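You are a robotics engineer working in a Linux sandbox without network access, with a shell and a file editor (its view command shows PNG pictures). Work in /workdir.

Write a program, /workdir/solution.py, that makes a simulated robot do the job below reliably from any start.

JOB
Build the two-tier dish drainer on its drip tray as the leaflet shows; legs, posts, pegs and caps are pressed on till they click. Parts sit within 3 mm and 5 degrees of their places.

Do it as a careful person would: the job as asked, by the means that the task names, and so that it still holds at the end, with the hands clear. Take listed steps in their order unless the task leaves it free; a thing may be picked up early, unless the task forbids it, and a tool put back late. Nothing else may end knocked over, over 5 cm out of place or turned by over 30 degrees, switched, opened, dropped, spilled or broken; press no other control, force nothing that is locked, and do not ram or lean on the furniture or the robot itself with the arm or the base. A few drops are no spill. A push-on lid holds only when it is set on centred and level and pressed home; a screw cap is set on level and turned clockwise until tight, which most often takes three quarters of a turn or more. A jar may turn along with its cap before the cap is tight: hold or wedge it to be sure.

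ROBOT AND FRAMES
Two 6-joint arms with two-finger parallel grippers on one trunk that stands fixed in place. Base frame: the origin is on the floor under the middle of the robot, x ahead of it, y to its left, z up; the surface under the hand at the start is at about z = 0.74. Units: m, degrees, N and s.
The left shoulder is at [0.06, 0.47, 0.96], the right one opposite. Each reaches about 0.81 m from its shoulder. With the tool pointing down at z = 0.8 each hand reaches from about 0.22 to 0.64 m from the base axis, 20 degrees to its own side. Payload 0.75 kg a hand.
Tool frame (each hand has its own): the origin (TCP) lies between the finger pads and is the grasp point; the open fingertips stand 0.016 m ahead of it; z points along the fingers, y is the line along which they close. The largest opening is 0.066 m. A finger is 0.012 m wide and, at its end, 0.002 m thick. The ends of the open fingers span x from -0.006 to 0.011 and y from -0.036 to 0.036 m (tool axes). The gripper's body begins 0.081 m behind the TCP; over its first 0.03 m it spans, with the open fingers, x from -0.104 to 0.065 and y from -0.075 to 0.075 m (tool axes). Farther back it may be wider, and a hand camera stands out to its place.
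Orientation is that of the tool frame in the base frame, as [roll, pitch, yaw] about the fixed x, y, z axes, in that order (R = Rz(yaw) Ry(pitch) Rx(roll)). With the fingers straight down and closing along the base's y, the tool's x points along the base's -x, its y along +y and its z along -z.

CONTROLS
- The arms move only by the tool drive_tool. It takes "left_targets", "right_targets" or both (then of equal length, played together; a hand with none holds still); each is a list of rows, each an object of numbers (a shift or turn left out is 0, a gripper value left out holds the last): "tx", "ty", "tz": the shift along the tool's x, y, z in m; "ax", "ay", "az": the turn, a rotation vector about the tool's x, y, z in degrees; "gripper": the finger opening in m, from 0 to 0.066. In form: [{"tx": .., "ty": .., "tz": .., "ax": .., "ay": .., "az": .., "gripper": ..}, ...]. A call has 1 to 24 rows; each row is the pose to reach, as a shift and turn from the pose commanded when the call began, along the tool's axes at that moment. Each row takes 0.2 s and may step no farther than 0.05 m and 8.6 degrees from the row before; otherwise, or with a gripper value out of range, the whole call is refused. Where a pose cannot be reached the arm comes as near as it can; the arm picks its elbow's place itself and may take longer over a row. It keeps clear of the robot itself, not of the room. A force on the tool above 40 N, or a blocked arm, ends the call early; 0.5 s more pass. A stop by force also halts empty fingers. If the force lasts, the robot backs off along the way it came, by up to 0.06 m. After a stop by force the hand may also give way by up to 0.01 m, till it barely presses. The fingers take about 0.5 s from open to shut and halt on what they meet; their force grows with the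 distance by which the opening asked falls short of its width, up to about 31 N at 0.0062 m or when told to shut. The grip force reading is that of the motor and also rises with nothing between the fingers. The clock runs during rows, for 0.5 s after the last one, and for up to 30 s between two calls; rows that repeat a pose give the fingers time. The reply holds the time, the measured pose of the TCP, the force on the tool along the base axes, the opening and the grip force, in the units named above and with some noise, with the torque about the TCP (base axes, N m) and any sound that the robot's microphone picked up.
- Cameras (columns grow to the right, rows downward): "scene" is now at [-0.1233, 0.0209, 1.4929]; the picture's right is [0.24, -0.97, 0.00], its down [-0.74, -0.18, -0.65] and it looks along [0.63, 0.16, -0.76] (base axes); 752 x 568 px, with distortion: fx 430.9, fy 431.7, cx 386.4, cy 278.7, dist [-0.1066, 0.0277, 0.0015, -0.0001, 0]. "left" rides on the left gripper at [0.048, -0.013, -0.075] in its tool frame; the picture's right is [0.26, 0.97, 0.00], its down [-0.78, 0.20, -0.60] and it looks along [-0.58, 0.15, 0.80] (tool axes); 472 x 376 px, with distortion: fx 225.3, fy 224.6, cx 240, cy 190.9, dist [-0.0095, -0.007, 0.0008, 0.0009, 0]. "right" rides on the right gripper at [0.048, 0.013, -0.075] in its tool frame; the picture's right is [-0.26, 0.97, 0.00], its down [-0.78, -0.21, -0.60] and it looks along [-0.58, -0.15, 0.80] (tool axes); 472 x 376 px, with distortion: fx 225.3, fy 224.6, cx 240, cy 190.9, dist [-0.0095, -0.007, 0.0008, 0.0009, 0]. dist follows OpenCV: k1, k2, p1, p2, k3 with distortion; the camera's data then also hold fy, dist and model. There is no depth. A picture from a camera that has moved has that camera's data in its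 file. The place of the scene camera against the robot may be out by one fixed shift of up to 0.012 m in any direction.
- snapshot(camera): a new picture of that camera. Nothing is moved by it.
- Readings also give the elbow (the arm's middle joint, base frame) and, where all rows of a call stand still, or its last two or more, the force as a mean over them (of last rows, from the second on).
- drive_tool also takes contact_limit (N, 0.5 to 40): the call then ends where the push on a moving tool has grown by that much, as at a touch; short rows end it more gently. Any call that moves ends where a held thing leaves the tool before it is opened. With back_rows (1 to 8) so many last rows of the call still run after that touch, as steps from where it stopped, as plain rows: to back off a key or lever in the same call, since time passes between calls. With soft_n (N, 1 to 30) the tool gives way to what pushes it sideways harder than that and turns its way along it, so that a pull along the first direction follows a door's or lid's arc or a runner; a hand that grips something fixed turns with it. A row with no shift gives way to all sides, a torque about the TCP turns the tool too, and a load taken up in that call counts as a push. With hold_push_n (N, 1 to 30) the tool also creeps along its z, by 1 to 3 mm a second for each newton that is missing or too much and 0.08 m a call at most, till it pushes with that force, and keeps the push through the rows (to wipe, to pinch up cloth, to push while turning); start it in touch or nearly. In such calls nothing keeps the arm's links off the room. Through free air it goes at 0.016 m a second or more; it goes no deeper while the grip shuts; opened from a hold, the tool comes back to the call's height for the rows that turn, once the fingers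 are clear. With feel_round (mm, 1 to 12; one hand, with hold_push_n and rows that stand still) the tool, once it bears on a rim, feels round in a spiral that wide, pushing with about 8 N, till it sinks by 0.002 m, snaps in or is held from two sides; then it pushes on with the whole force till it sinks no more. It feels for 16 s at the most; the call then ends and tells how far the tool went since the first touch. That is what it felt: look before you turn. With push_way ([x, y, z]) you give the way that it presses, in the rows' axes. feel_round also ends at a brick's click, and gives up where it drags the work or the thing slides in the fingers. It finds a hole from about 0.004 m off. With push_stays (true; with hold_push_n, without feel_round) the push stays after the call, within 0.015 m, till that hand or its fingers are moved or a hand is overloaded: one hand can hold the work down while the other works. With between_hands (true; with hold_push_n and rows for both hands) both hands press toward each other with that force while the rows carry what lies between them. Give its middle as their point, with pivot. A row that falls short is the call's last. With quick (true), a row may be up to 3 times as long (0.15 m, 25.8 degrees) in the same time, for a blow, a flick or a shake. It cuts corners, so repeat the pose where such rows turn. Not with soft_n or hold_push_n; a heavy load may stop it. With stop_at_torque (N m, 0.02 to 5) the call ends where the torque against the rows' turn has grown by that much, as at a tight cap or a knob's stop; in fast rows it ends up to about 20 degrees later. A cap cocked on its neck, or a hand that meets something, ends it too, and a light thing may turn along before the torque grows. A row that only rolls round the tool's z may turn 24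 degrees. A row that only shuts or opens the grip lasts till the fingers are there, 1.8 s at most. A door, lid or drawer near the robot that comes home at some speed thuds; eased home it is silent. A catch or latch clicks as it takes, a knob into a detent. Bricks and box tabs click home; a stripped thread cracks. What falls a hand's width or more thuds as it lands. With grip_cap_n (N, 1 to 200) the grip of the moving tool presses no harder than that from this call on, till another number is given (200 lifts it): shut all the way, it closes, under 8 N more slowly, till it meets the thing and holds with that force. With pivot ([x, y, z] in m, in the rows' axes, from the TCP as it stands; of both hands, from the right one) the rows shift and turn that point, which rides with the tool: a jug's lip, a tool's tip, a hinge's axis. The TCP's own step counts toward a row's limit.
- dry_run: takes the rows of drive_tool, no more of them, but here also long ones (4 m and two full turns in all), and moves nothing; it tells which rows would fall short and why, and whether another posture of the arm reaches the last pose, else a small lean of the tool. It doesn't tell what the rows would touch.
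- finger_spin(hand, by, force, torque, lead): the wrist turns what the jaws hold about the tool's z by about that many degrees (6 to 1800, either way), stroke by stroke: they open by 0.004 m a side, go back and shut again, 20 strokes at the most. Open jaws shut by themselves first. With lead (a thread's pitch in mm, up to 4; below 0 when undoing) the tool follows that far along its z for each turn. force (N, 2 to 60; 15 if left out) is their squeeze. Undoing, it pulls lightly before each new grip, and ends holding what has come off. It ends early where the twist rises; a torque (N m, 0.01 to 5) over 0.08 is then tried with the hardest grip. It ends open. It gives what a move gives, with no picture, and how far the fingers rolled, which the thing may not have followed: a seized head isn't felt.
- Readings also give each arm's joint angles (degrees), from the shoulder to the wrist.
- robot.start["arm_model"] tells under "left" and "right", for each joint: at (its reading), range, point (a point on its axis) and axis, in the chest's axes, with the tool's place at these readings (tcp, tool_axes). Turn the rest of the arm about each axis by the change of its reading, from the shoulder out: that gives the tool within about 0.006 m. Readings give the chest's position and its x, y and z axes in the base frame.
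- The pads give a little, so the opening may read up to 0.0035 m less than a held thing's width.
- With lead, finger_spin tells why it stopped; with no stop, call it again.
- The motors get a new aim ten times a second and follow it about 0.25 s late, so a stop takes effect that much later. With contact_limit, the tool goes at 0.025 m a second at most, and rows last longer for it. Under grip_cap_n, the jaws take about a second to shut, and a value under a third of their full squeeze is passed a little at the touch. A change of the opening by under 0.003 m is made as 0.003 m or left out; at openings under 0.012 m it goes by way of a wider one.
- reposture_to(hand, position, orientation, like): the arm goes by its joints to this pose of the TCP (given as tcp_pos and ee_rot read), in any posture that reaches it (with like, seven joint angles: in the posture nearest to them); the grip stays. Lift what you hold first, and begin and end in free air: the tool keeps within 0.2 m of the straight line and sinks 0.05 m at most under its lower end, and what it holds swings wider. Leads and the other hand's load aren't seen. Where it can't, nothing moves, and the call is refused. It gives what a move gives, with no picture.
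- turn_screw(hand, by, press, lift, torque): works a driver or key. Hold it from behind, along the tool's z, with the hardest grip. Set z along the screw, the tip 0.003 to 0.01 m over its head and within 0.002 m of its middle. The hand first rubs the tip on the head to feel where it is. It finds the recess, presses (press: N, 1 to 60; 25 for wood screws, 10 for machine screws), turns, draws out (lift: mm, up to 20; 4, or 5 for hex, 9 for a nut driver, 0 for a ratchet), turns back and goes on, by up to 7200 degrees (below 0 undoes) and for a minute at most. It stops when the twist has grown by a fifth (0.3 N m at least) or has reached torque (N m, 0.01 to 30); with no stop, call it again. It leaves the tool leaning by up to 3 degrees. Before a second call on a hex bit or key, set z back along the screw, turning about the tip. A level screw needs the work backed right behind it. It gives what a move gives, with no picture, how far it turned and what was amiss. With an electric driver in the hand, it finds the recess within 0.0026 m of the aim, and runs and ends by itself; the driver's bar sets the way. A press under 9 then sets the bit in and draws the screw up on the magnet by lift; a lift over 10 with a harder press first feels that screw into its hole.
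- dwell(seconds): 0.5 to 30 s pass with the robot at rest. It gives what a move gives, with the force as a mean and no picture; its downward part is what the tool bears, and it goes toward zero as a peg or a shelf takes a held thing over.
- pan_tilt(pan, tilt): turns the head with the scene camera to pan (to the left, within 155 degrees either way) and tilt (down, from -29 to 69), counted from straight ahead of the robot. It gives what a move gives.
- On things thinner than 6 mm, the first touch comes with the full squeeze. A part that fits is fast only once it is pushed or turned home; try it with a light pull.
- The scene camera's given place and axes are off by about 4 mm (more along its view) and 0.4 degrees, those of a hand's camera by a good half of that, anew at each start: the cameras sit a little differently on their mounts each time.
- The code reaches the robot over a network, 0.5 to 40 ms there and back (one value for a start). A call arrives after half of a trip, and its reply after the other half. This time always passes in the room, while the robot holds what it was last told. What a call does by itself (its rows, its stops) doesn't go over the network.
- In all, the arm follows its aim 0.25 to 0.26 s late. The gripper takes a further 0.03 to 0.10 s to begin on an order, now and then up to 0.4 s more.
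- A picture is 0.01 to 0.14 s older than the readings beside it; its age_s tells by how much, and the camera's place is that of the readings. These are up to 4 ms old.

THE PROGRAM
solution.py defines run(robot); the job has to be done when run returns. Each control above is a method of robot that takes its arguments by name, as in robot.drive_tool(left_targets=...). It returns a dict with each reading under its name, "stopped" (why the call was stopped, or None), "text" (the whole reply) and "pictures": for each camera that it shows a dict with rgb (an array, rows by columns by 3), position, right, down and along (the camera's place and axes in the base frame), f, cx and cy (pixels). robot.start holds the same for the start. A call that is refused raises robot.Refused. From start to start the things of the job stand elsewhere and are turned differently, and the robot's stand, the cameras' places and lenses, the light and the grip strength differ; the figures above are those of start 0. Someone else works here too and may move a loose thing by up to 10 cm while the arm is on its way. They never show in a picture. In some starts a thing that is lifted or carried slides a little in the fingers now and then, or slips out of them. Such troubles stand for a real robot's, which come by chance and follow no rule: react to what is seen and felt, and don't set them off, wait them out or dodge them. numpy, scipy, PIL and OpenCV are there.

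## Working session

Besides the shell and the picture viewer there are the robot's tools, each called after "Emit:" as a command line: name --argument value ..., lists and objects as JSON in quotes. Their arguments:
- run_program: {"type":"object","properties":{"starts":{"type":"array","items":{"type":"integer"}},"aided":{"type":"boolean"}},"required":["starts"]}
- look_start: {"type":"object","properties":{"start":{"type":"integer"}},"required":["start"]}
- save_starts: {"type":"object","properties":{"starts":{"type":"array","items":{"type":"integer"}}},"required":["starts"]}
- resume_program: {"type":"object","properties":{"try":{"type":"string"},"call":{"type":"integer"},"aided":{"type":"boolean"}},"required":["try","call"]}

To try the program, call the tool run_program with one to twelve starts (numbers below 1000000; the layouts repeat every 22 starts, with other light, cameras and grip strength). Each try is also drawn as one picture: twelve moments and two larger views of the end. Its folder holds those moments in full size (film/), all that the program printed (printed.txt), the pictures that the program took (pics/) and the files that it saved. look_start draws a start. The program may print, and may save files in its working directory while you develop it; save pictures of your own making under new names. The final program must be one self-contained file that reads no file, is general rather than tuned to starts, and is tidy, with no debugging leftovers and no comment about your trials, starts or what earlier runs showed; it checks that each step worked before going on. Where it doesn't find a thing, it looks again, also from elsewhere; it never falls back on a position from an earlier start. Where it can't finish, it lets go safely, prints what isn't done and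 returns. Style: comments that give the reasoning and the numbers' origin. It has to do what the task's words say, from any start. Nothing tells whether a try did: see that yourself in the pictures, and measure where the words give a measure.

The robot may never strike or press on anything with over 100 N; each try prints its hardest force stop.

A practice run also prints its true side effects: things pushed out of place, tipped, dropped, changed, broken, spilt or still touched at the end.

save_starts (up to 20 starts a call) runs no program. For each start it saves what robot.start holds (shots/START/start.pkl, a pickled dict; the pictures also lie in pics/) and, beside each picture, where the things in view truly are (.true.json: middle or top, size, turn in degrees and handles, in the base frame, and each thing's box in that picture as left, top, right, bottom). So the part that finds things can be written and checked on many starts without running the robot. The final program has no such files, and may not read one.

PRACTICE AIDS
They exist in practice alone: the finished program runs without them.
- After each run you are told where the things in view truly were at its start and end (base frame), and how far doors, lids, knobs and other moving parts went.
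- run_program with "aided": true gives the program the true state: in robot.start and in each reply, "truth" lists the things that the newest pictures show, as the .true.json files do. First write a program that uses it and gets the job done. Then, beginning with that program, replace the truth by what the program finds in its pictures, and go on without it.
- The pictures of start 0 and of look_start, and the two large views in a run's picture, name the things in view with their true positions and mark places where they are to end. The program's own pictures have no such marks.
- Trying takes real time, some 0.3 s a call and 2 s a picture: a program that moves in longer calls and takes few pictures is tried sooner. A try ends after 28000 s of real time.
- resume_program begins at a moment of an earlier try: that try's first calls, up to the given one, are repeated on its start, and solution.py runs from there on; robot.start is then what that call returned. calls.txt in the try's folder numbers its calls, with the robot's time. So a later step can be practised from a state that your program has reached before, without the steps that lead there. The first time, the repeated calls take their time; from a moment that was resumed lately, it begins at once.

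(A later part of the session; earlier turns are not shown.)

```bash
cd /workdir; cat src/a_geometry.py src/b_shapes.py
```

```text
import itertools

import cv2
import numpy as np
from scipy import ndimage
from scipy.optimize import linear_sum_assignment
from scipy.sparse.csgraph import dijkstra
from scipy.spatial import ConvexHull, cKDTree
from scipy.spatial.transform import Rotation

MM = 0.001
DEG = np.pi / 180
UP = np.array([0.0, 0.0, 1.0])
TABLE = 0.74


# ---------------------------------------------------------------- poses (4 x 4, single or stacked)

def length(v):
    return np.linalg.norm(v, axis=-1)


def unit(v):
    return np.asarray(v, float) / np.maximum(length(v), 1e-12)[..., None]


def turn(axis, degrees):
    """Rotation matrix about "x", "y" or "z"."""
    c, s = np.cos(np.multiply(degrees, DEG)), np.sin(np.multiply(degrees, DEG))
    i, j, k = {"x": (0, 1, 2), "y": (1, 2, 0), "z": (2, 0, 1)}[axis]
    R = np.zeros(np.shape(c) + (3, 3))
    R[..., i, i], R[..., j, j], R[..., k, k], R[..., j, k], R[..., k, j] = 1, c, c, -s, s
    return R


def pose(p=(0, 0, 0), R=np.eye(3)):
    T = np.zeros(np.broadcast_shapes(np.shape(p)[:-1], np.shape(R)[:-2]) + (4, 4))
    T[..., :3, :3], T[..., :3, 3], T[..., 3, 3] = R, p, 1
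    return T


def inv(T):
    R = np.swapaxes(T[..., :3, :3], -1, -2)
    return pose(-(R @ T[..., :3, 3:])[..., 0], R)


def apply(T, points):
    moved = np.asarray(points, float) @ np.swapaxes(T[..., :3, :3], -1, -2)
    return moved + (T[..., :3, 3] if np.ndim(points) == 1 else T[..., None, :3, 3])


def shifted(T, by):
    return pose(T[..., :3, 3] + by, T[..., :3, :3])


def from_six(v):
    """Pose from a shift and a rotation vector (radians)."""
    return pose(v[:3], cv2.Rodrigues(np.array(v[3:], float))[0])


def to_six(T):
    return np.concatenate([T[..., :3, 3], Rotation.from_matrix(T[..., :3, :3]).as_rotvec()], -1)


def cross_matrix(v):
    return np.cross(np.eye(3), v)


def carry(T):
    """Turns a small motion (six numbers) in the axes of T into the same motion in the outer axes."""
    R = T[:3, :3]
    return np.block([[R, cross_matrix(T[:3, 3]) @ R], [np.zeros((3, 3)), R]])


def spread_of(shift, degrees, T=np.eye(4)):
    """Covariance of a small motion with these deviations about the origin and in the axes of T."""
    sizes = np.r_[np.broadcast_to(shift, 3), np.broadcast_to(degrees, 3) * DEG]
    return carry(T) @ np.diag(sizes ** 2) @ carry(T).T


def heading(v):
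    return np.arctan2(v[..., 1], v[..., 0]) / DEG


def level(degrees):
    """Level unit vector with this heading."""
    return turn("z", degrees)[..., 0]


def wrap(degrees, period=360):
    return (degrees + period / 2) % period - period / 2


def angle(a, b):
    return np.arccos(np.clip((unit(a) * unit(b)).sum(-1), -1, 1)) / DEG


def swing(a, b):
    """The shortest rotation that takes direction a to direction b."""
    return from_six(np.r_[0, 0, 0, unit(np.cross(a, b)) * angle(a, b) * DEG])[:3, :3]


def between(A, B, shares):
    """Poses on the straight way from A to B."""
    step = to_six(inv(A) @ B)
    return np.array([A @ from_six(s * step) for s in shares])


def grid(*axes):
    return np.array(list(itertools.product(*axes)), float)
# ---------------------------------------------------------------- shapes

class Shape:
    """A rigid thing, made of straight edges, bodies of revolution about z and boxes (given in mm).

    lines: (from, to, wall, dark). Where a level face meets an upright one, `wall` is the
        upright one's normal and `dark` is -1 if it lies below the edge, +1 if above: lit from
        above it is the darker one, which tells an edge from its parallel neighbours.
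    rounds: (x, y, profile), the profile a list of (radius, z) that runs up the outside.
    boxes: (low corner, high corner); they hide what lies behind them, and are in the way.
    """

    def __init__(self, lines=(), rounds=(), boxes=()):
        self.lines = [(np.array(a) * MM, np.array(b) * MM, np.array(wall), dark) for a, b, wall, dark in lines]
        self.rounds = [(np.array([x, y, 0.0]) * MM, np.array(p, float) * MM) for x, y, p in rounds]
        self.boxes = np.array(boxes, float).reshape(-1, 2, 3) * MM
        # Each rising piece of a profile as (x, y, least radius, from z, to z, greatest radius).
        self.drums = np.array([(c[0], c[1], min(a[0], b[0]), a[1], b[1], max(a[0], b[0])) for c, p in self.rounds
                               for a, b in zip(p, p[1:]) if b[1] > a[1]]).reshape(-1, 6)
        ring = level(np.arange(0, 360, 30))
        self.pieces = [grid(*box.T) for box in self.boxes] + [
            np.vstack([c + r * ring + z * UP for r, z in p[i:i + 2]])
            for c, p in self.rounds for i in range(len(p) - 1) if p[i + 1, 1] > p[i, 1]]
        self.corners = np.vstack(self.pieces)
        self.low, self.high = self.corners.min(0), self.corners.max(0)

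    def distance(self, points):
        """How far these points are from the shape; negative inside."""
        x, y, z = points.T[:, None]
        (x0, y0, z0), (x1, y1, z1) = self.boxes.transpose(1, 2, 0)[..., None]
        cx, cy, _, foot, top, radius = self.drums.T[..., None]
        nearest = np.full(len(points), np.inf)
        for out in ([np.maximum(x0 - x, x - x1), np.maximum(y0 - y, y - y1), np.maximum(z0 - z, z - z1)],
                    [np.hypot(x - cx, y - cy) - radius, np.maximum(foot - z, z - top)]):
            gap = np.sqrt(sum(np.maximum(o, 0) ** 2 for o in out)) + np.minimum(np.max(out, 0), 0)
            nearest = np.minimum(nearest, gap.min(0, initial=np.inf))
        return nearest

    def edges(self, eye, focal, spacing, upright):
        """Rows (point, tangent, way to the dark side or 0), about `spacing` pixels apart."""
        rows = [np.zeros((0, 9))]

        def straight(a, b, dark=0):
            way, middle = b - a, (a + b) / 2 - eye
            far, size = np.sqrt(middle @ middle), np.sqrt(way @ way)
            across = np.sqrt(max(size ** 2 - (way @ middle / far) ** 2, 0))
            n = int(min(across * focal / max(far, 0.05) / spacing + 0.5, 70))
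            if n:
                rows.append(np.c_[a + (np.arange(n)[:, None] + 0.5) / n * way,
                                  np.tile(np.r_[way / size, 0, 0, dark], (n, 1))])

        for a, b, wall, dark in self.lines:
            straight(a, b, dark * (wall @ (eye - a) > 0 and eye[2] > a[2]))
        for centre, profile in self.rounds:
            e = eye - centre
            run = np.diff(profile, axis=0)
            normal = unit(run[:, ::-1] * (1, -1))
            reach = np.hypot(e[0], e[1])
            # A face is seen where normal_r * reach * cos(bearing) exceeds this.
            limit = normal[:, 0] * profile[:-1, 0] + normal[:, 1] * (profile[:-1, 1] - e[2])
            for i in range(len(run)):
                if abs(limit[i]) < normal[i, 0] * reach:
                    for side in (1, -1):
                        out = level(heading(e) + side * np.arccos(limit[i] / normal[i, 0] / reach) / DEG)
                        straight(*(centre + r * out + z * UP for r, z in profile[i:i + 2]))
            for i in range(1, len(run)):
                r, z = profile[i]
                far = max(np.hypot(reach, e[2] - z), 0.03)
                n = int(np.clip(2 * np.pi * r * focal / far / spacing * 1.3, 8, 80))
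                a = np.arange(n) * 2 * np.pi / n
                out, zero = np.c_[np.cos(a), np.sin(a), np.zeros(n)], np.zeros(n)
                below, above = (normal[k, 0] * (out @ e) > limit[k] for k in (i - 1, i))
                crease = below & above & (normal[i - 1] @ normal[i] < 0.6)
                dark = upright * crease * (run[i, 1] if normal[i, 1] < normal[i - 1, 1] else -run[i - 1, 1])
                ring = np.c_[centre + r * out + z * UP, -out[:, 1], out[:, 0], zero, zero, zero, np.sign(dark)]
                rows.append(ring[(below != above) | crease])
        return np.vstack(rows)

    def hides(self, eye, points, grow=-0.3 * MM):
        """Which of these points lie behind the shape (or inside it), seen from the eye."""
        ray = points - eye
        ray[np.abs(ray) < 1e-9] = 1e-9
        hidden = np.zeros(len(points), bool)
        if len(self.boxes):
            a = (self.boxes[:, None, 0] - grow - eye) / ray
            b = (self.boxes[:, None, 1] + grow - eye) / ray
            enter, leave = np.minimum(a, b).max(2), np.maximum(a, b).min(2)
            hidden |= ((enter < leave) & (enter < 1) & (leave > 0)).any(0)
        if len(self.drums):
            off = eye[:2] - self.drums[:, :2]
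            qa, qb = (ray[:, :2] ** 2).sum(1), off @ ray[:, :2].T
            root = qb ** 2 - qa * ((off ** 2).sum(1) - (self.drums[:, 2] + grow) ** 2)[:, None]
            half = np.sqrt(np.maximum(root, 0))
            a = (self.drums[:, 3:4] - grow - eye[2]) / ray[:, 2]
            b = (self.drums[:, 4:5] + grow - eye[2]) / ray[:, 2]
            enter = np.maximum((-qb - half) / qa, np.minimum(a, b))
            leave = np.minimum((half - qb) / qa, np.maximum(a, b))
            hidden |= ((enter < leave) & (enter < 1) & (leave > 0)).any(0)
        return hidden


def skin(pieces, spacing):
    """Points about `spacing` apart on the faces of convex pieces, with their corners first."""
    points = [piece[ConvexHull(piece).vertices] for piece in pieces]
    for piece in pieces:
        for triangle in piece[ConvexHull(piece).simplices]:
            n = int(length(triangle - np.roll(triangle, 1, 0)).max() / spacing * 1.5) + 1
            points.append(np.array([(i, j, n - i - j) for i in range(n + 1) for j in range(n + 1 - i)]) / n @ triangle)
    points = np.vstack(points)
    tree, kept = cKDTree(points), np.ones(len(points), bool)
    for i in range(len(points)):
        if kept[i]:
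            kept[[k for k in tree.query_ball_point(points[i], 0.75 * spacing) if k != i]] = False
    return points[kept]


def rectangle(x, y, z, outward=1, dark=0, gap=0):
    """The edges of a level rectangle, on walls that face outward (1) or inward (-1), less its corners."""
    corners = np.array([(x, y, z), (-x, y, z), (-x, -y, z), (x, -y, z)], float)
    return [(a + gap * unit(b - a), b - gap * unit(b - a), outward * np.cross(b - a, UP), dark)
            for a, b in zip(corners, np.roll(corners, -1, 0))]


def walls(x, y, thick, z0, z1):
    """Four walls round a rectangle whose outer half sizes are x and y."""
    return [((-x, y - thick, z0), (x, y, z1)), ((-x, -y, z0), (x, thick - y, z1)),
            ((x - thick, -y, z0), (x, y, z1)), ((-x, -y, z0), (thick - x, y, z1))]


def spigot(radius, z0, z1, chamfer=1.4):
    return [(radius, z0), (radius, z1 - chamfer), (radius - chamfer, z1), (0, z1)]


# ---------------------------------------------------------------- the kit
# Sizes in mm, measured by fitting these outlines to close-up pictures of the parts. Every part
# has its origin in the middle of its underside and z up as it stands in the finished drainer.

CORNERS = grid((-110, 110), (-65, 65))
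RACK_X, RING_X = -35.0, 124.8          # middle of the rack and of the cup's ring along the tray
TRAY_FLOOR, STUD_SEAT = 5.7, 9.8
LEG_RISE, TIER_RISE, POST_RISE = 29.7, 29.5, 94.5   # from a part's underside to the seat of the next
PEG_PITCH, PEG_SEAT = 65.9, 6.7
WALL_X, WALL_Y, WALL_TOP = 112.8, 67.8, 26.7        # a tier's walls, to their middle


def tray_shape():
    x, y, wall, top = 165.2, 86.0, 2.8, 16.6
    lines = (rectangle(x, y, top, 1, -1) + rectangle(x - wall, y - wall, top, -1, -1) + rectangle(x, y, 2.7)
             + rectangle(x - wall, y - wall, TRAY_FLOOR, -1, 1))
    stud = [(15, TRAY_FLOOR), (11.9, TRAY_FLOOR), (11.9, STUD_SEAT)] + spigot(5.8, STUD_SEAT, 22.2)
    ring = [(35, TRAY_FLOOR), (30.1, TRAY_FLOOR), (30.1, 18.4), (25.5, 18.4), (25.5, TRAY_FLOOR)]
    return Shape(lines, [(RACK_X + a, b, stud) for a, b in CORNERS] + [(RING_X, 0, ring)],
                 walls(x, y, wall, 0, top) + [((-x, -y, 0), (x, y, TRAY_FLOOR))])


def tier_shape(ribbed):
    """A frame with a sleeve at each corner, nine slats and a centre strip; ribs or three studs on it."""
    half, floor, slat, strip = 1.6, 4.15, 4.75, 12.8
    x, y, slats = WALL_X + half, WALL_Y + half, np.arange(-88, 89, 22)
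    lines = (rectangle(x, y, WALL_TOP, 1, -1, 17) + rectangle(x, y, 0.3, gap=17)
             + rectangle(x - 2 * half, y - 2 * half, WALL_TOP, -1, -1, 14))
    boxes = walls(x, y, 2 * half, 0, WALL_TOP) + [((-x, -strip, 0), (x, strip, floor))]
    rounds = [(a, b, [(0, 0), (13, 0), (13, TIER_RISE)] + spigot(5.7, TIER_RISE, 42, 0.9)) for a, b in CORNERS]
    for a, b in zip(np.r_[2 * half - x, slats + slat], np.r_[slats - slat, x - 2 * half]):
        lines += [((a, s * strip, floor), (b, s * strip, floor), (0, s, 0), -1) for s in (1, -1)]
    for at in slats:
        boxes.append(((at - slat, -y, 0), (at + slat, y, floor)))
        for s, t in grid((1, -1), (1, -1)):
            lines.append(((at + s * slat, t * strip, floor), (at + s * slat, t * 66, floor), (s, 0, 0), -1))
        if ribbed:
            boxes += [((at - 1.45, -wide, floor), (at + 1.45, wide, top)) for wide, top in ((28, 22), (34, 13))]
            for s in (1, -1):
                foot, top = np.array([at + s * 1.45, 39.6, floor]), np.array([at + s * 1.45, 27.8, 22])
                other = np.array([1, -1, 1])
                lines += [(a, b, (s, 0, 0), dark) for a, b, dark in (
                    (top, top * other, -1), (foot, foot * other, 1), (foot, top, 0), (foot * other, top * other, 0))]
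    if not ribbed:
        stud = [(12.8, floor), (11.8, floor), (11.8, PEG_SEAT)] + spigot(4.4, PEG_SEAT, 17.6, 0.9)
        rounds += [(k * PEG_PITCH, 0, stud) for k in (-1, 0, 1)]
    return Shape(lines, rounds, boxes)


def turned(profile):
    return Shape(rounds=[(0, 0, profile)])


def tube(rise):
    """A leg or post: a socket below, a spigot above."""
    return turned([(6.1, 3), (6.1, 0), (10.35, 0), (10.35, rise)] + spigot(5.8, rise, rise + 12.3))


SHAPES = {
    "tray": tray_shape(), "plate tier": tier_shape(True), "glass tier": tier_shape(False),
    "leg": tube(LEG_RISE), "post": tube(POST_RISE),
    "cup": turned([(0, 0), (23.6, 0), (25.4, 42), (27.2, 85), (25.0, 85), (24.0, 65)]),
    "peg": turned([(6.3, 3), (6.3, 0), (11, 0), (11, 11), (9.25, 34), (6.7, 62), (4.1, 65.6), (0, 67)]),
    "cap": turned([(0, 0), (12.05, 0), (12.05, 13), (11.3, 17), (7.8, 19.6), (4, 20.7), (0, 21)]),
}
```

```bash
cd /workdir; cat src/d_arm.py
```

```text
# ---------------------------------------------------------------- the arms
# Joints in degrees: waist, shoulder, elbow, forearm roll, wrist pitch, wrist roll. The left arm's
# waist and rolls read mirrored; here both arms count alike. Lengths and ranges are arm_model's.

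UPPER_ARM, FOREARM, HAND = np.array([0.06, 0.0, 0.3]), 0.3, 0.1997
JOINT_LOW = np.array([-110, -60, 15, -168, 17, -168])   # elbow and wrist are singular when straight
JOINT_HIGH = np.array([110, 70, 160, 168, 108, 168])  # bent further, the gripper nears the forearm
STIFFNESS = np.array([43, 190, 230, 78, 110, 10]) * DEG   # N m per degree, from pressing on the table
SCATTER = np.array([0.08, 0.1, 0.13, 0.2, 0.17, 0.16])    # degrees by which a repeated move ends otherwise
DOWN = np.diag([-1.0, 1.0, -1.0])
WIDE = 0.066
# The hand cameras on their tools as the pictures' data give them: shift (mm), rotation vector (degrees).
CAMERA_MOUNT = {"left": (47.8, -12.6, -74.7, -31.14, -23.98, 72.43), "right": (47.8, 12.6, -74.3, -25.68, -33.38, 100.8)}


def chain(q):
    """Elbow, wrist and tool pose for joints q, counted from the shoulder."""
    upper = turn("z", q[..., 0]) @ turn("y", q[..., 1])
    fore = upper @ turn("y", q[..., 2] - 90)
    R = fore @ turn("x", q[..., 3]) @ turn("y", q[..., 4]) @ turn("x", q[..., 5]) @ turn("y", 90)
    elbow = upper @ UPPER_ARM
    wrist = elbow + FOREARM * fore[..., 0]
    return elbow, wrist, pose(wrist + HAND * R[..., 2], R)


def joints_for(T):
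    """Joints (elbow up, wrist pitch positive) for tool poses counted from the shoulder; nan if too far."""
    wrist = T[..., :3, 3] - HAND * T[..., :3, 2]
    far, upper = length(wrist), length(UPPER_ARM)
    rise = np.arcsin(wrist[..., 2] / far) / DEG
    with np.errstate(invalid="ignore"):
        a = np.arccos((upper ** 2 + far ** 2 - FOREARM ** 2) / (2 * upper * far)) / DEG
        b = np.arccos((FOREARM ** 2 + far ** 2 - upper ** 2) / (2 * FOREARM * far)) / DEG
    shoulder = np.arctan2(UPPER_ARM[2], UPPER_ARM[0]) / DEG - rise - a
    M = turn("y", rise - b) @ turn("z", -heading(wrist)) @ T[..., :3, :3] @ turn("y", -90)
    return np.stack([heading(wrist), shoulder, 90 - shoulder - rise + b,
                     np.arctan2(M[..., 1, 0], -M[..., 2, 0]) / DEG, np.arccos(np.clip(M[..., 0, 0], -1, 1)) / DEG,
                     np.arctan2(M[..., 0, 1], M[..., 0, 2]) / DEG], -1)


def jacobian(q):
    """Shift of the TCP and turn of the tool (base axes, columns) per radian of each joint."""
    here, moved = chain(q)[2], chain(q + 1e-3 * np.eye(6))[2]
    return np.c_[moved[:, :3, 3] - here[:3, 3],
                 Rotation.from_matrix(moved[:, :3, :3] @ here[:3, :3].T).as_rotvec()].T / (1e-3 * DEG)


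def gravity_load(q):
    """Rough torque (N m) of the arm's weight on each joint: 9, 5 and 9 N at elbow, wrist and gripper."""
    elbow, wrist, tool = chain(q + 1e-3 * np.vstack([np.zeros(6), np.eye(6)]))
    energy = 9 * elbow[:, 2] + 14 * wrist[:, 2] + 9 * 0.08 * tool[:, 2, 2]
    return (energy[0] - energy[1:]) / (1e-3 * DEG)


def finger_pieces():
    """One finger as convex pieces (tool axes, y from its pad), fitted to its outline in pictures."""
    wedge = [(10.4, 0, 15.3), (0, 0, 16.8), (10.4, 2.2, 15.3), (0, 2.2, 16.8), (-22, 21.5, -36), (15.6, 22.3, -21),
             (14, 5, -37), (-27, 7.7, -60)]
    knuckle = [(20 + 9 * x, y, -49.7 + 9 * z) for x, z, _ in level(np.arange(0, 360, 30)) for y in (7.5, 26.1)]
    root = [(24, 7.5, -52), (24, 27, -52), (28, 7.5, -80), (28, 27, -80), (-27, 8, -60), (-27, 8, -80),
            (-27, 27, -80), (-22, 27, -45), (14, 5, -37)]
    return [np.array(piece) * MM for piece in (wedge, knuckle, root)]


def body_pieces():
    """The gripper's rail, its motor and wrist, the hand camera, and the box on its bracket opposite."""
    rail = np.vstack([grid((-35, 35), (-45, 45), (-81, -100)), grid((-20, 20), (-75, 75), (-81, -100))])
    box = [(x, y, z) for x, z in ((-102, -96), (-63, -113), (-112, -117), (-73, -135)) for y in (-21, 21)]
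    return [np.array(piece) * MM for piece in (
        rail, grid((-35, 25), (-32, 32), (-100, -225)), grid((43, 65), (-24, 24), (-73, -97)), box)]


FINGER, BODY = finger_pieces(), body_pieces()
FINGER_SKIN = np.vstack([skin(FINGER[:1], 6 * MM), skin(FINGER[1:], 16 * MM)])
BODY_SKIN = np.vstack([skin(BODY[:2], 24 * MM), skin(BODY[2:], 18 * MM)])


def both_fingers(points, opening):
    return [(points + (0, opening / 2, 0)) * (1, side, 1) for side in (1, -1)]


class Trouble(Exception):
    """A step did not go as planned; the work is looked over and planned anew."""


class Arm:
    """One arm. `q` and `tool` are where it truly is, as far as the calibration knows."""

    def __init__(self, robot, name):
        self.robot, self.name = robot, name
        self.side = 1 if name == "left" else -1
        self.mirror = np.array([-self.side, 1, 1, -self.side, 1, -self.side])
        self.shoulder = np.array([0.06, 0.47 * self.side, 0.96])
        # What the calibration finds: joint offsets, the camera's place on the hand, the shoulder's shift.
        self.errors = np.zeros(15)
        self.take_in(robot.start)
        self.mount = from_six(np.array(CAMERA_MOUNT[name]) * np.repeat([MM, DEG], 3))
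        self.aim = None      # the commanded joints; unknown at first and after a stop
        self.load = None     # the part in the fingers
        self.clicked = False
        self.looks = self.views = 0   # pictures taken, and those of them that served to calibrate
        # A joint comes to rest at aim + a + b load - way (c + d |load|), in degrees; learnt while moving.
        self.lag = np.array([[0, 0, 0.22, 0], [0, 0.14, 0.2, 0.06], [0, 0.14, 0.3, 0.05],
                             [0, 0.2, 0.1, 0], [0, 0.2, 0.05, 0], [0, 0, 0.15, 0]])
        self.lag_spread = np.tile(np.diag([0.1, 0.04, 0.1, 0.03]) ** 2, (6, 1, 1))

    def take_in(self, reply):
        self.reply = reply
        self.opening, self.force = reply[self.name + "_opening"], np.array(reply[self.name + "_contact_force"])
        # The joints read to 0.1 degrees only; the pose, read to 0.1 mm, refines them.
        q = np.delete(reply[self.name + "_joint angles"], 2) * self.mirror
        R = Rotation.from_euler("xyz", reply[self.name + "_ee_rot"], degrees=True).as_matrix()
        T = chain(q)[2]
        off = np.r_[reply[self.name + "_tcp_pos"] - self.shoulder - T[:3, 3],
                    Rotation.from_matrix(R @ T[:3, :3].T).as_rotvec()]
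        weight = np.repeat([1 / (0.15 * MM), 1 / (0.05 * DEG)], 3)
        slope = weight[:, None] * jacobian(q) * DEG
        self.reading = q + np.linalg.solve(slope.T @ slope + np.eye(6) / 0.1 ** 2, slope.T @ (weight * off))

    @property
    def q(self):
        return self.reading + self.errors[:6]

    @property
    def origin(self):
        return self.shoulder + self.errors[12:]

    @property
    def tool(self):
        return self.tool_at(self.q)

    @property
    def eye(self):
        """The hand camera in the tool's frame."""
        return self.mount @ from_six(self.errors[6:12])

    @property
    def camera(self):
        return self.tool @ self.eye

    def tool_at(self, q):
        return shifted(chain(q)[2], self.origin)

    def joints(self, T):
        return joints_for(shifted(T, -self.origin))

    def room(self, q):
        """Degrees to the nearest limit of a joint; negative or nan where the pose cannot be taken."""
        read = q - self.errors[:6]
        return np.minimum(read - JOINT_LOW, JOINT_HIGH - read).min(-1)

    def hulls(self):
        """The corners of convex bodies that hold the whole arm."""
        elbow, wrist, tool = chain(self.q)
        joints, cube = np.array([-0.15 * UP, 0 * UP, elbow, wrist]) + self.origin, grid(*[(-0.06, 0.06)] * 3)
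        hand = np.vstack(BODY + both_fingers(np.vstack(FINGER), self.opening))
        return [np.vstack([a + cube, b + cube]) for a, b in zip(joints, joints[1:])] + [
            (apply(self.tool, hand)[:, None] + cube / 5).reshape(-1, 3)]

    def lag_terms(self, q, way):
        load = gravity_load(q)
        return np.c_[np.ones(6), load, -way, -way * np.abs(load)]

    def send(self, aims, opening=None):
        """Drives through these commanded joints, one row each."""
        for first in range(0, len(aims), 24):
            batch = np.array(aims[first:first + 24])
            steps = to_six(inv(chain(self.aim)[2]) @ chain(batch)[2]) / np.repeat([1, DEG], 3)
            rows = [dict(zip(("tx", "ty", "tz", "ax", "ay", "az"), map(float, step))) for step in steps]
            if opening is not None:
                rows = [dict(row, gripper=float(opening)) for row in rows]
            self.take_in(self.robot.drive_tool(**{self.name + "_targets": rows}))
            self.aim = batch[-1]
            self.clicked |= any(line.startswith("heard") and ("snap" in line or "click" in line)
                                for line in self.reply["text"].splitlines())
            if self.reply["stopped"] or "out of reach" in self.reply["text"]:
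                self.aim = None
                raise Trouble(f"the {self.name} arm stopped: {self.reply['stopped'] or 'out of reach'}")

    def follow(self, waypoints, opening=None, pace=1.0, push=None):
        """Goes through these true joints, at this share of the top speed.

        Each joint is aimed beyond its goal by its sag and friction. push: a force (base axes)
        that the tool is to exert at the last waypoint; the joints' springs are wound up for it.
        """
        start = at = self.reading
        aims, way = [], np.zeros(6)
        for goal in np.array(waypoints) - self.errors[:6]:
            way = np.clip((goal - at) / 0.12, -1, 1)
            aims.append(goal - (self.lag_terms(goal, way) * self.lag).sum(1))
            at = goal
        if push is not None:
            wound = jacobian(at)[:3].T @ push / STIFFNESS
            aims[-1] = at + wound - (self.lag_terms(at, np.clip(wound / 0.5, -1, 1)) * self.lag).sum(1)
        rows = [self.aim]
        for aim in aims:
            fine = chain(np.linspace(rows[-1], aim, 21))[2]
            steps = to_six(inv(fine[:-1]) @ fine[1:])
            # A row may be 0.05 m and 8.6 degrees long.
            count = 20 * max(length(steps[:, :3]).max() / 0.048, length(steps[:, 3:]).max() / (8.3 * DEG)) / pace
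            rows += list(np.linspace(rows[-1], aim, int(count) + 2)[1:])
        self.send(rows[1:] + rows[-1:] * 2, opening)   # two still rows let the joints come to rest
        if push is None:
            self.learn(way, np.abs(self.reading - start))

    def learn(self, way, moved):
        """A Kalman step on the lag of those joints that slid up to their rest in free air."""
        terms = self.lag_terms(self.reading, way)
        # The rule holds only locally: after a long way, its constant part has to be learnt anew.
        self.lag_spread[:, 0, 0] += 0.02 ** 2 + 0.12 ** 2 * min(moved.max() / 20, 1)
        miss = self.reading - self.aim - (terms * self.lag).sum(1)
        for j in np.nonzero(np.abs(way) == 1)[0]:
            gain = self.lag_spread[j] @ terms[j]
            variance = terms[j] @ gain + SCATTER[j] ** 2
            # A joint that stuck tells something only if it should have slid.
            if (moved[j] > 0.1 or miss[j] * way[j] < 0) and miss[j] ** 2 < 25 * variance:
                self.lag[j] += gain * miss[j] / variance
                self.lag_spread[j] -= np.outer(gain, gain) / variance

    def slide(self, T, opening=None, pace=0.25, push=None):
        """Takes the tool straight to pose T."""
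        count = int(length(T[:3, 3] - self.tool[:3, 3]) / 0.02) + 1
        waypoints = self.joints(between(self.tool, T, np.arange(1, count + 1) / count))
        if not (self.room(waypoints) > -4).all():
            raise Trouble(f"the {self.name} arm cannot go straight on")
        self.follow(waypoints, opening, pace, push)

    def settle(self, T, within=0.8 * MM, point=(0, 0, 0)):
        """Corrects until this point of the tool is that near to its place; heights count half."""
        for _ in range(4):
            off = apply(T, point) - apply(self.tool, point)
            if length(off * (1, 1, 0.5)) < within and length(to_six(inv(T) @ self.tool)[3:]) < 0.6 * DEG:
                return
            self.slide(T)

    def grip(self, opening):
        self.send([self.aim], opening)

    def look(self):
        """A picture of the hand camera, at its calibrated place and with the fingers masked."""
        view = View(self.robot.snapshot(camera=self.name)["pictures"][self.name])
        view.pose = self.camera
        self.looks += 1
        for piece in FINGER:
            for finger in both_fingers(piece, self.opening):
                view.cover(apply(inv(self.eye), finger), 5)
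        return view

    def resting_aim(self):
        return self.reading - (self.lag_terms(self.reading, np.zeros(6)) * self.lag).sum(1)

    def reset_aim(self):
        """Rows count from the commanded pose, which no reading tells; an absolute move makes it known."""
        aim = self.resting_aim()
        T = shifted(chain(aim)[2], self.shoulder)
        self.take_in(self.robot.reposture_to(
            hand=self.name, position=T[:3, 3].tolist(), like=np.insert(aim * self.mirror, 2, 0).tolist(),
            orientation=Rotation.from_matrix(T[:3, :3]).as_euler("xyz", degrees=True).tolist()))
        self.aim = aim
```

```bash
cd /workdir; cat src/c_vision.py src/e_calibration.py src/f_world.py
```

```text
# ---------------------------------------------------------------- pictures

TURN_WEIGHT = 11.0   # ten degrees between two edges' directions count as two pixels between them


class View:
    """One picture with its lens; all geometry in it is in the camera's own frame."""

    def __init__(self, picture):
        self.rgb = np.ascontiguousarray(picture["rgb"], np.uint8)
        self.focal = np.array([picture["f"], picture.get("fy", picture["f"])])
        self.centre = np.array([picture["cx"], picture["cy"]])
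        self.lens = np.array(picture.get("dist", np.zeros(5)), float)
        u, _, v = np.linalg.svd(np.array([picture[k] for k in ("right", "down", "along")], float).T)
        self.pose = pose(picture["position"], u @ v)
        self.free = np.ones(self.rgb.shape[:2], np.uint8)
        self.tree = None

    def project(self, points):
        x, y = np.moveaxis(points[..., :2] / np.maximum(points[..., 2:], 1e-3), -1, 0)
        r = np.minimum(x * x + y * y, 3.0)
        k1, k2, p1, p2, k3 = self.lens
        bend = 1 + r * (k1 + r * (k2 + r * k3))
        return np.stack([x * bend + 2 * p1 * x * y + p2 * (r + 2 * x * x),
                         y * bend + 2 * p2 * x * y + p1 * (r + 2 * y * y)], -1) * self.focal + self.centre

    def rays(self, pixels):
        K = np.array([[self.focal[0], 0, self.centre[0]], [0, self.focal[1], self.centre[1]], [0, 0, 1]])
        xy = cv2.undistortPoints(np.array(pixels, float).reshape(-1, 1, 2), K, self.lens)[:, 0]
        return np.c_[xy, np.ones(len(xy))]

    def on_level(self, pixels, z):
        """Where these pixels lie (base frame) if they are at height z."""
        rays = self.rays(pixels) @ self.pose[:3, :3].T
        return self.pose[:3, 3] + rays * (z - self.pose[2, 3]) / np.minimum(rays[:, 2:], -1e-3)

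    def cover(self, points, margin=3):
        """Marks the convex body with these corners as hiding what is behind it."""
        points = points[points[:, 2] > 0.004]
        if len(points) > 2:
            hull = cv2.convexHull(np.clip(self.project(points), -3000, 3000).round().astype(np.int32))
            cv2.fillConvexPoly(self.free, hull, 0)
            cv2.polylines(self.free, [hull], True, 0, 2 * margin)

    def shows(self, points):
        u, v = self.project(points).round().astype(int).T
        rows, columns = self.free.shape
        inside = (points[:, 2] > 0.01) & (u > 2) & (v > 2) & (u < columns - 3) & (v < rows - 3)
        return inside & (self.free[np.clip(v, 0, rows - 1), np.clip(u, 0, columns - 1)] > 0)

    def find_edges(self):
        """Edge points to a fraction of a pixel, indexed by place and direction."""
        if self.tree is not None:
            return
        # The root lifts the dark tones, in which legs and fingers differ.
        image = cv2.GaussianBlur(255 * (self.rgb.astype(np.float32) / 255) ** 0.75, (0, 0), 0.8)
        gx, gy = (cv2.Scharr(image, cv2.CV_32F, *d) / 32 for d in ((1, 0), (0, 1)))
        xx, xy, yy = (gx * gx).mean(2), (gx * gy).mean(2), (gy * gy).mean(2)
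        way = 0.5 * np.arctan2(2 * xy, xx - yy)
        size = np.sqrt(0.5 * (xx + yy + np.hypot(xx - yy, 2 * xy)))
        noise = max(float(np.percentile(size, 25)), 0.35)
        dx, dy = (np.int16(64 * size * f(way)) for f in (np.cos, np.sin))
        v, u = np.nonzero(cv2.Canny(dx, dy, 64 * 2.2 * noise, 64 * 4.5 * noise, L2gradient=True))
        way = way[v, u]
        normal = np.c_[np.cos(way), np.sin(way)]
        before, after = (ndimage.map_coordinates(size, [v + s * normal[:, 1], u + s * normal[:, 0]], order=1)
                         for s in (-1, 1))
        peak = 0.5 * (before - after) / np.minimum(before + after - 2 * size[v, u], -1e-6)
        self.edge_at = np.c_[u, v] + np.clip(peak, -0.7, 0.7)[:, None] * normal
        brighter = normal[:, 0] * gx[v, u].sum(1) + normal[:, 1] * gy[v, u].sum(1)
        self.edge_normal, self.edge_size = normal * np.where(brighter < 0, -1, 1)[:, None], size[v, u]
        self.tree = cKDTree(np.c_[self.edge_at, TURN_WEIGHT * self.edge_normal])
        # For 16 directions: how near each pixel is to a clear edge of that direction (0 to 1).
        way = np.arctan2(self.edge_normal[:, 1], self.edge_normal[:, 0]) / DEG
        self.near = np.zeros((16,) + self.free.shape, np.float32)
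        for k in range(16):
            chosen = np.abs(wrap(way - 22.5 * k)) < 18
            self.near[k, v[chosen], u[chosen]] = np.minimum(self.edge_size[chosen] / 5, 1)
            self.near[k] = cv2.GaussianBlur(cv2.dilate(self.near[k], np.ones((3, 3), np.uint8)), (0, 0), 1.2)

    def visible(self, T, parts, blockers=(), spacing=4.0):
        """The edges to be seen of parts [(shape, pose in the frame T)], in that frame.

        blockers: (shape, pose in the camera's frame) of other things that may be in the way.
        """
        found = []
        for shape, where in parts:
            upright = (self.pose @ T @ where)[2, 2] > 0.9
            rows = shape.edges(inv(T @ where)[:3, 3], self.focal[0], spacing, upright)
            found.append(np.c_[apply(where, rows[:, :3]), rows[:, 3:6] @ where[:3, :3].T,
                               rows[:, 6:] @ where[:3, :3].T])
        found = np.vstack(found)
        found = found[self.shows(apply(T, found[:, :3]))]
        for shape, where, grow in ([(s, T @ w, -0.3 * MM) for s, w in parts]
                                   + [(s, w, 1.5 * MM) for s, w in blockers]):
            back = inv(where)
            found = found[~shape.hides(back[:3, 3], apply(back @ T, found[:, :3]), grow)]
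        return found

    def outline(self, T, edges):
        """Pixels of these edges, their normals (to the bright side), and where that side is known."""
        pixels, ahead, dark = (self.project(apply(T, edges[:, :3] + step))
                               for step in (0, 1e-4 * edges[:, 3:6], 1e-4 * edges[:, 6:]))
        normal = unit((ahead - pixels)[:, ::-1] * (1, -1) + 1e-12)
        side = ((dark - pixels) * normal).sum(1)
        return pixels, normal * np.where(side > 0, -1, 1)[:, None], side != 0

    def match(self, T, edges, within):
        """For each edge point the distance to the picture's nearest like edge, and its slope by T."""
        pixels, normal, sided = self.outline(T, edges)
        (gap, index), (other_gap, other) = (
            self.tree.query(np.c_[pixels, s * TURN_WEIGHT * normal], distance_upper_bound=within + 2.5)
            for s in (1, -1))
        swap = ~sided & (other_gap < gap)
        found = np.isfinite(gap) | swap
        index = np.where(found, np.where(swap, other, index), 0)
        error = np.where(found, ((self.edge_at[index] - pixels) * normal).sum(1), 1e3)
        seen = apply(T, edges[:, :3])
        pull = normal * self.focal / seen[:, 2:]
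        pull = np.c_[pull, -(pull * seen[:, :2]).sum(1) / seen[:, 2]] @ T[:3, :3]
        return error, np.c_[pull, np.cross(edges[:, :3], pull)]

    def settle(self, T, edges, prior, widths):
        """Gauss-Newton on the edges' distances, with a Tukey weight that narrows step by step."""
        expected, stiffness = prior
        for width in widths:
            error, slope = self.match(T, edges, width)
            weight = np.maximum(1 - (error / width) ** 2, 0) ** 2
            # Neighbouring points err alike, so each counts as if it were good to 1 pixel only.
            known = (slope.T * weight) @ slope
            step = np.linalg.solve(known + stiffness, slope.T @ (weight * error)
                                   - stiffness @ to_six(inv(expected) @ T))
            T = T @ from_six(step)
        return T, known, np.exp(-0.5 * (error / 0.8) ** 2).mean()

    def fit(self, parts, expected, spread, blockers=(), tries=8):
        """Fits the pose of parts in the camera's frame to the picture's edges.

        spread: covariance of the shift and turn by which `expected` may be off, in its own axes.
        """
        self.find_edges()
        spread = np.diag(np.square(spread)) if np.ndim(spread) == 1 else spread
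        prior = (expected, np.linalg.inv(spread))
        edges, spacing = self.visible(expected, parts, blockers), 3.0
        if len(edges) < 50:   # a small or distant thing
            edges, spacing = self.visible(expected, parts, blockers, 1.5), 1.5
        if len(edges) < 12:
            return Fit(expected, np.zeros((6, 6)), 0.0, len(edges))
        few = edges[::max(1, len(edges) // 200)]

        def tried(start, widths):
            T, _, share = self.settle(start, few, prior, widths)
            off = to_six(inv(expected) @ T)
            return share - 0.003 * off @ prior[1] @ off, T

        best = max((tried(T, (8, 6, 5, 4, 3, 2.5, 2, 2)) for T in self.guesses(expected, spread, few, tries)),
                   key=lambda b: b[0])
        # A fit may hang on a neighbouring edge: shake it along the ways that it is least sure of.
        root = np.linalg.cholesky(spread)
        slope = self.match(best[1], few, 2)[1] @ root
        sizes, ways = np.linalg.eigh(slope.T @ slope / len(few))
        for size, way in zip(sizes, ways.T):
            if np.sqrt(max(size, 0)) > 0.8:
                shake = root @ way * 2.2 / np.sqrt(size)
                best = max([best] + [tried(best[1] @ from_six(s * shake), (3, 3, 2.5, 2, 2)) for s in (1, -1)],
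                           key=lambda b: b[0])
        T = best[1]
        for widths in ((3, 2.5, 2), (2, 1.6, 1.6, 1.6)):
            edges = self.visible(T, parts, blockers, spacing)
            if len(edges) < 12:
                return Fit(expected, np.zeros((6, 6)), 0.0, len(edges))
            T, known, share = self.settle(T, edges, prior, widths)
        return Fit(T, known, share, len(edges))

    def guesses(self, expected, spread, edges, count):
        """Starting poses: the likeliest ways to be off, each scored by the edges that it meets."""
        pixels, normal, sided = self.outline(expected, edges)
        root = np.linalg.cholesky(spread)
        moves = np.array([self.project(apply(expected @ from_six(1e-2 * v), edges[:, :3])) - pixels
                          for v in root.T]) * 1e2
        ways, sizes, _ = np.linalg.svd(moves.reshape(6, -1) / np.sqrt(len(edges)), full_matrices=False)
        # A grid about 3 pixels fine, out to 3 standard deviations, along the four main ways.
        fine = max(3.0, (np.prod(np.maximum(6 * sizes[:4], 3.0)) / 6000) ** 0.25)
        axes = [np.arange(-int(3 * s / fine), int(3 * s / fine) + 1) * fine / s for s in sizes[:4]]
        grid = np.array(list(itertools.product(*axes))) @ ways[:, :4].T
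        grid = grid[np.linalg.norm(grid, axis=1) < 3.3]
        moved = pixels + (grid @ moves.reshape(6, -1)).reshape(len(grid), -1, 2)
        u, v = (np.clip(moved[..., k].round().astype(int), 0, self.free.shape[1 - k] - 1) for k in (0, 1))
        way = np.round(np.arctan2(normal[:, 1], normal[:, 0]) / np.pi * 8).astype(int) % 16
        near = np.maximum(self.near[way, v, u], self.near[(way + 8) % 16, v, u] * ~sided)
        chosen = []
        for i in np.argsort(0.004 * (grid ** 2).sum(1) - near.mean(1))[:200]:
            if len(chosen) < count and all(np.abs(moved[i] - moved[k]).mean() > 2.0 for k in chosen):
                chosen.append(i)
        return [expected] + [expected @ from_six(root @ grid[i]) for i in chosen]


class Fit:
    """A fitted pose, the information the picture gave on it, and the share found of `count` edge points."""

    def __init__(self, T, known, share, count):
        self.pose, self.known, self.share, self.count = T, known, share, count
# ---------------------------------------------------------------- calibration

VIEWS = 7   # so many pictures of the tray bring an arm's errors down to about 1 mm and 0.2 degrees


class Calibration:
    """A Kalman filter on all that the readings get wrong, fed with pictures of the tray.

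    The tray is large, rigid and within reach of both arms, so it serves as the target that ties
    both hand cameras and the scene camera together. The deviations are those the robot's
    description gives; most of the hands' 2 to 6 degrees are constant offsets of the joints.
    """

    def __init__(self, arms):
        arm = np.r_[2, 1, 1, 3, 2, 2, [2.5 * MM] * 3, [0.3 * DEG] * 3, 6 * MM, 5 * MM, 3 * MM]
        head = np.r_[4 * MM, 4 * MM, 6 * MM, [0.4 * DEG] * 3, [6 * MM] * 3]
        self.sizes = np.r_[arm, arm, head, 0.03, 0.03, 5]
        self.values, self.spread = np.zeros(len(self.sizes)), np.diag(self.sizes ** 2)
        arms[0].errors, arms[1].errors, self.head, self.place = np.split(self.values, [15, 30, 39])

    @property
    def tray(self):
        return pose((*self.place[:2], TABLE), turn("z", self.place[2]))

    def loosen_tray(self, shift, degrees):
        self.spread[-3:, -3:] += np.diag([shift, shift, degrees]) ** 2

    def scene_camera(self, given):
        return shifted(given @ from_six(self.head[:6]), self.head[6:])

    def slope(self, function):
        """A pose that depends on the unknowns, and how it moves (in its own axes) with each of them."""
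        T, moved = function(), []
        for i, size in enumerate(self.sizes):
            self.values[i] += 1e-3 * size
            moved.append(function())
            self.values[i] -= 1e-3 * size
        return T, to_six(inv(T) @ np.array(moved)).T / (1e-3 * self.sizes)

    def expect(self, camera, play):
        """The tray as `camera()` should see it, its slope, and the covariance of the whole guess."""
        T, slope = self.slope(lambda: inv(camera()) @ self.tray)
        return T, slope, slope @ self.spread @ slope.T + play

    def play(self, tool):
        """What constant offsets leave unexplained, about the tool and in the tray's axes."""
        return spread_of(0.7 * MM, 0.17, inv(self.tray) @ tool)

    def surprise(self, camera, play, fit, update=False):
        """Chi-square of a fit of the tray against the filter; with `update` the filter takes it in."""
        before = self.values.copy()
        weight = fit.known @ np.linalg.inv(np.eye(6) + play @ fit.known)
        for _ in range(3):
            T, slope = self.slope(lambda: inv(camera()) @ self.tray)
            miss = to_six(inv(T) @ fit.pose) + slope @ (self.values - before)
            trust = weight @ np.linalg.inv(np.eye(6) + slope @ self.spread @ slope.T @ weight)
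            gain = self.spread @ slope.T @ trust
            self.values[:] = before + gain @ miss
        if update:
            self.spread = self.spread - gain @ slope @ self.spread
            self.spread = (self.spread + self.spread.T) / 2
        else:
            self.values[:] = before
        return miss @ trust @ miss
# ---------------------------------------------------------------- what is in the way

FAR = 0.05   # distances beyond this are not worked out
# The robot's own platform and the arms' bases, which the hands come near at the table's front edge.
ROBOT = Shape(boxes=[((-300, -620, 700), (170, 620, 833))],
              rounds=[(60, y, [(0, 833), (90, 833), (90, 990), (0, 990)]) for y in (470, -470)])
SKINS = {kind: skin([shape.corners], max(0.012, 0.1 * shape.high[0])) for kind, shape in SHAPES.items()}


class Thing:
    """A part of the kit. While it is held, `pose` is counted from the tool."""

    def __init__(self, kind, T):
        self.kind, self.shape, self.pose = kind, SHAPES[kind], T

    @property
    def middle(self):
        return apply(self.pose, (self.shape.low + self.shape.high) / 2)


def needed(points):
    """The gap that points of the hand need: the tips are placed best, the body least well."""
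    return np.interp(points[:, 2], (-0.1, 0.0), (8 * MM, 1.5 * MM))


def hand_points(opening, coarse):
    fingers = np.vstack(both_fingers(FINGER_SKIN[::4] if coarse else FINGER_SKIN, opening))
    points = np.vstack([fingers, BODY_SKIN])
    return points, needed(points)


class World:
    """The table, the robot, these things and whatever else stands about (`clutter`)."""

    def __init__(self, things, clutter=None):
        self.things, self.clutter = list(things), clutter

    def without(self, thing):
        return World([t for t in self.things if t is not thing], self.clutter)

    def plus(self, things):
        return World(self.things + list(things), self.clutter)

    def distance(self, points):
        """How far these points are from everything but the table."""
        gap = np.full(len(points), FAR) if self.clutter is None else self.clutter.distance(points)
        for shape, T in [(ROBOT, np.eye(4))] + [(t.shape, t.pose) for t in self.things]:
            corners = apply(T, grid(*zip(shape.low, shape.high)))
            near = np.arange(len(points))
            for axis in (1, 2, 0):
                along = points[near, axis]
                near = near[(along > corners[:, axis].min() - FAR) & (along < corners[:, axis].max() + FAR)]
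            local = apply(inv(T), points[near])
            # Only points nearer to the shape's box than to anything so far can matter.
            matter = np.maximum(shape.low - local, local - shape.high).max(1) < gap[near]
            near, local = near[matter], local[matter]
            for i in range(0, len(near), 4000):
                gap[near[i:i + 4000]] = np.minimum(gap[near[i:i + 4000]], shape.distance(local[i:i + 4000]))
        return gap

    def slack(self, arm, q, opening, load=None, coarse=False, table=True):
        """For each posture, how much more room hand, forearm and load have than they need."""
        elbow, wrist, tool = chain(q)
        points, need = hand_points(opening, coarse)
        if load is not None:
            points = np.vstack([points, apply(load.pose, SKINS[load.kind])])
            need = np.r_[need, np.zeros(len(points) - len(need))]
        # The forearm counts as the line along its underside, with 0.025 m to either side.
        forearm = np.linspace(elbow, wrist, 12, axis=1)[:, 4:] + arm.origin - 0.02 * UP
        points = np.concatenate([apply(shifted(tool, arm.origin), points), forearm], 1)
        need = np.r_[need, np.full(8, 0.025)]
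        gap = self.distance(points.reshape(-1, 3)).reshape(points.shape[:2]) - need
        return (np.minimum(gap, points[..., 2] - TABLE - need) if table else gap).min(1)


def cheapest(costs, check, rounds=300):
    """Cheapest way from node 0 to node 1; costs are guesses until `check(i, j)` gives the true ones."""
    costs, checked = costs.copy(), set()
    for _ in range(rounds):
        total, before = dijkstra(np.where(np.isfinite(costs), costs + 1e-9, 0), indices=0, return_predecessors=True)
        if not np.isfinite(total[1]):
            break
        way = [1]
        while way[0] != 0:
            way.insert(0, before[way[0]])
        for step in zip(way, way[1:]):
            if step not in checked:
                checked.add(step)
                guess, costs[step] = costs[step], check(*step)
                if costs[step] > guess + 1e-9:
                    break
        else:
            return way, total[1]
    return None, np.inf


def route(arm, world, start, goal, opening, spare):
    """Waypoints in joint space to the goal, with room to spare; less near ends that have less."""
    ends = np.array([start, goal])
    tools = arm.tool_at(ends)
    middle = ends.mean(0)
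    nodes = [ends] + [arm.joints(shifted(tools, rise * UP)) for rise in (0.04, 0.09, 0.16)]
    for back in (8, 18, 32):   # raising the shoulder lifts the hand; bending the elbow draws it in
        nodes += [np.vstack([ends, middle]) + (0, -back, fold, 0, 0, 0) for fold in (0, 0.8 * back)]
    nodes = np.vstack(nodes + [[(q[0], -10, 100, 0, 70, q[5]) for q in (*ends, middle)]])
    nodes = nodes[(np.arange(len(nodes)) < 2) | (arm.room(nodes) > 0)]
    slack = world.slack(arm, nodes, opening, arm.load, coarse=True)
    nodes = nodes[(np.arange(len(nodes)) < 2) | (slack > min(spare, slack[:2].min()))]
    levers = np.array([0.6, 0.6, 0.5, 0.33, 0.33, 0.33]) * DEG

    def check(i, j):
        q = np.linspace(nodes[i], nodes[j], int(apart[i, j] / 0.015) + 3)[1:-1]
        away = np.abs((q[:, None] - ends) * levers).max(2)
        wanted = np.minimum(spare, (slack[:2] - 2 * MM + 0.2 * away).min(1))
        return apart[i, j] if (world.slack(arm, q, opening, arm.load, coarse=True) >= wanted).all() else np.inf

    apart = length((nodes[:, None] - nodes) * levers) + 0.03
    way, _ = cheapest(apart, check)
    return None if way is None else nodes[way[1:]]
```

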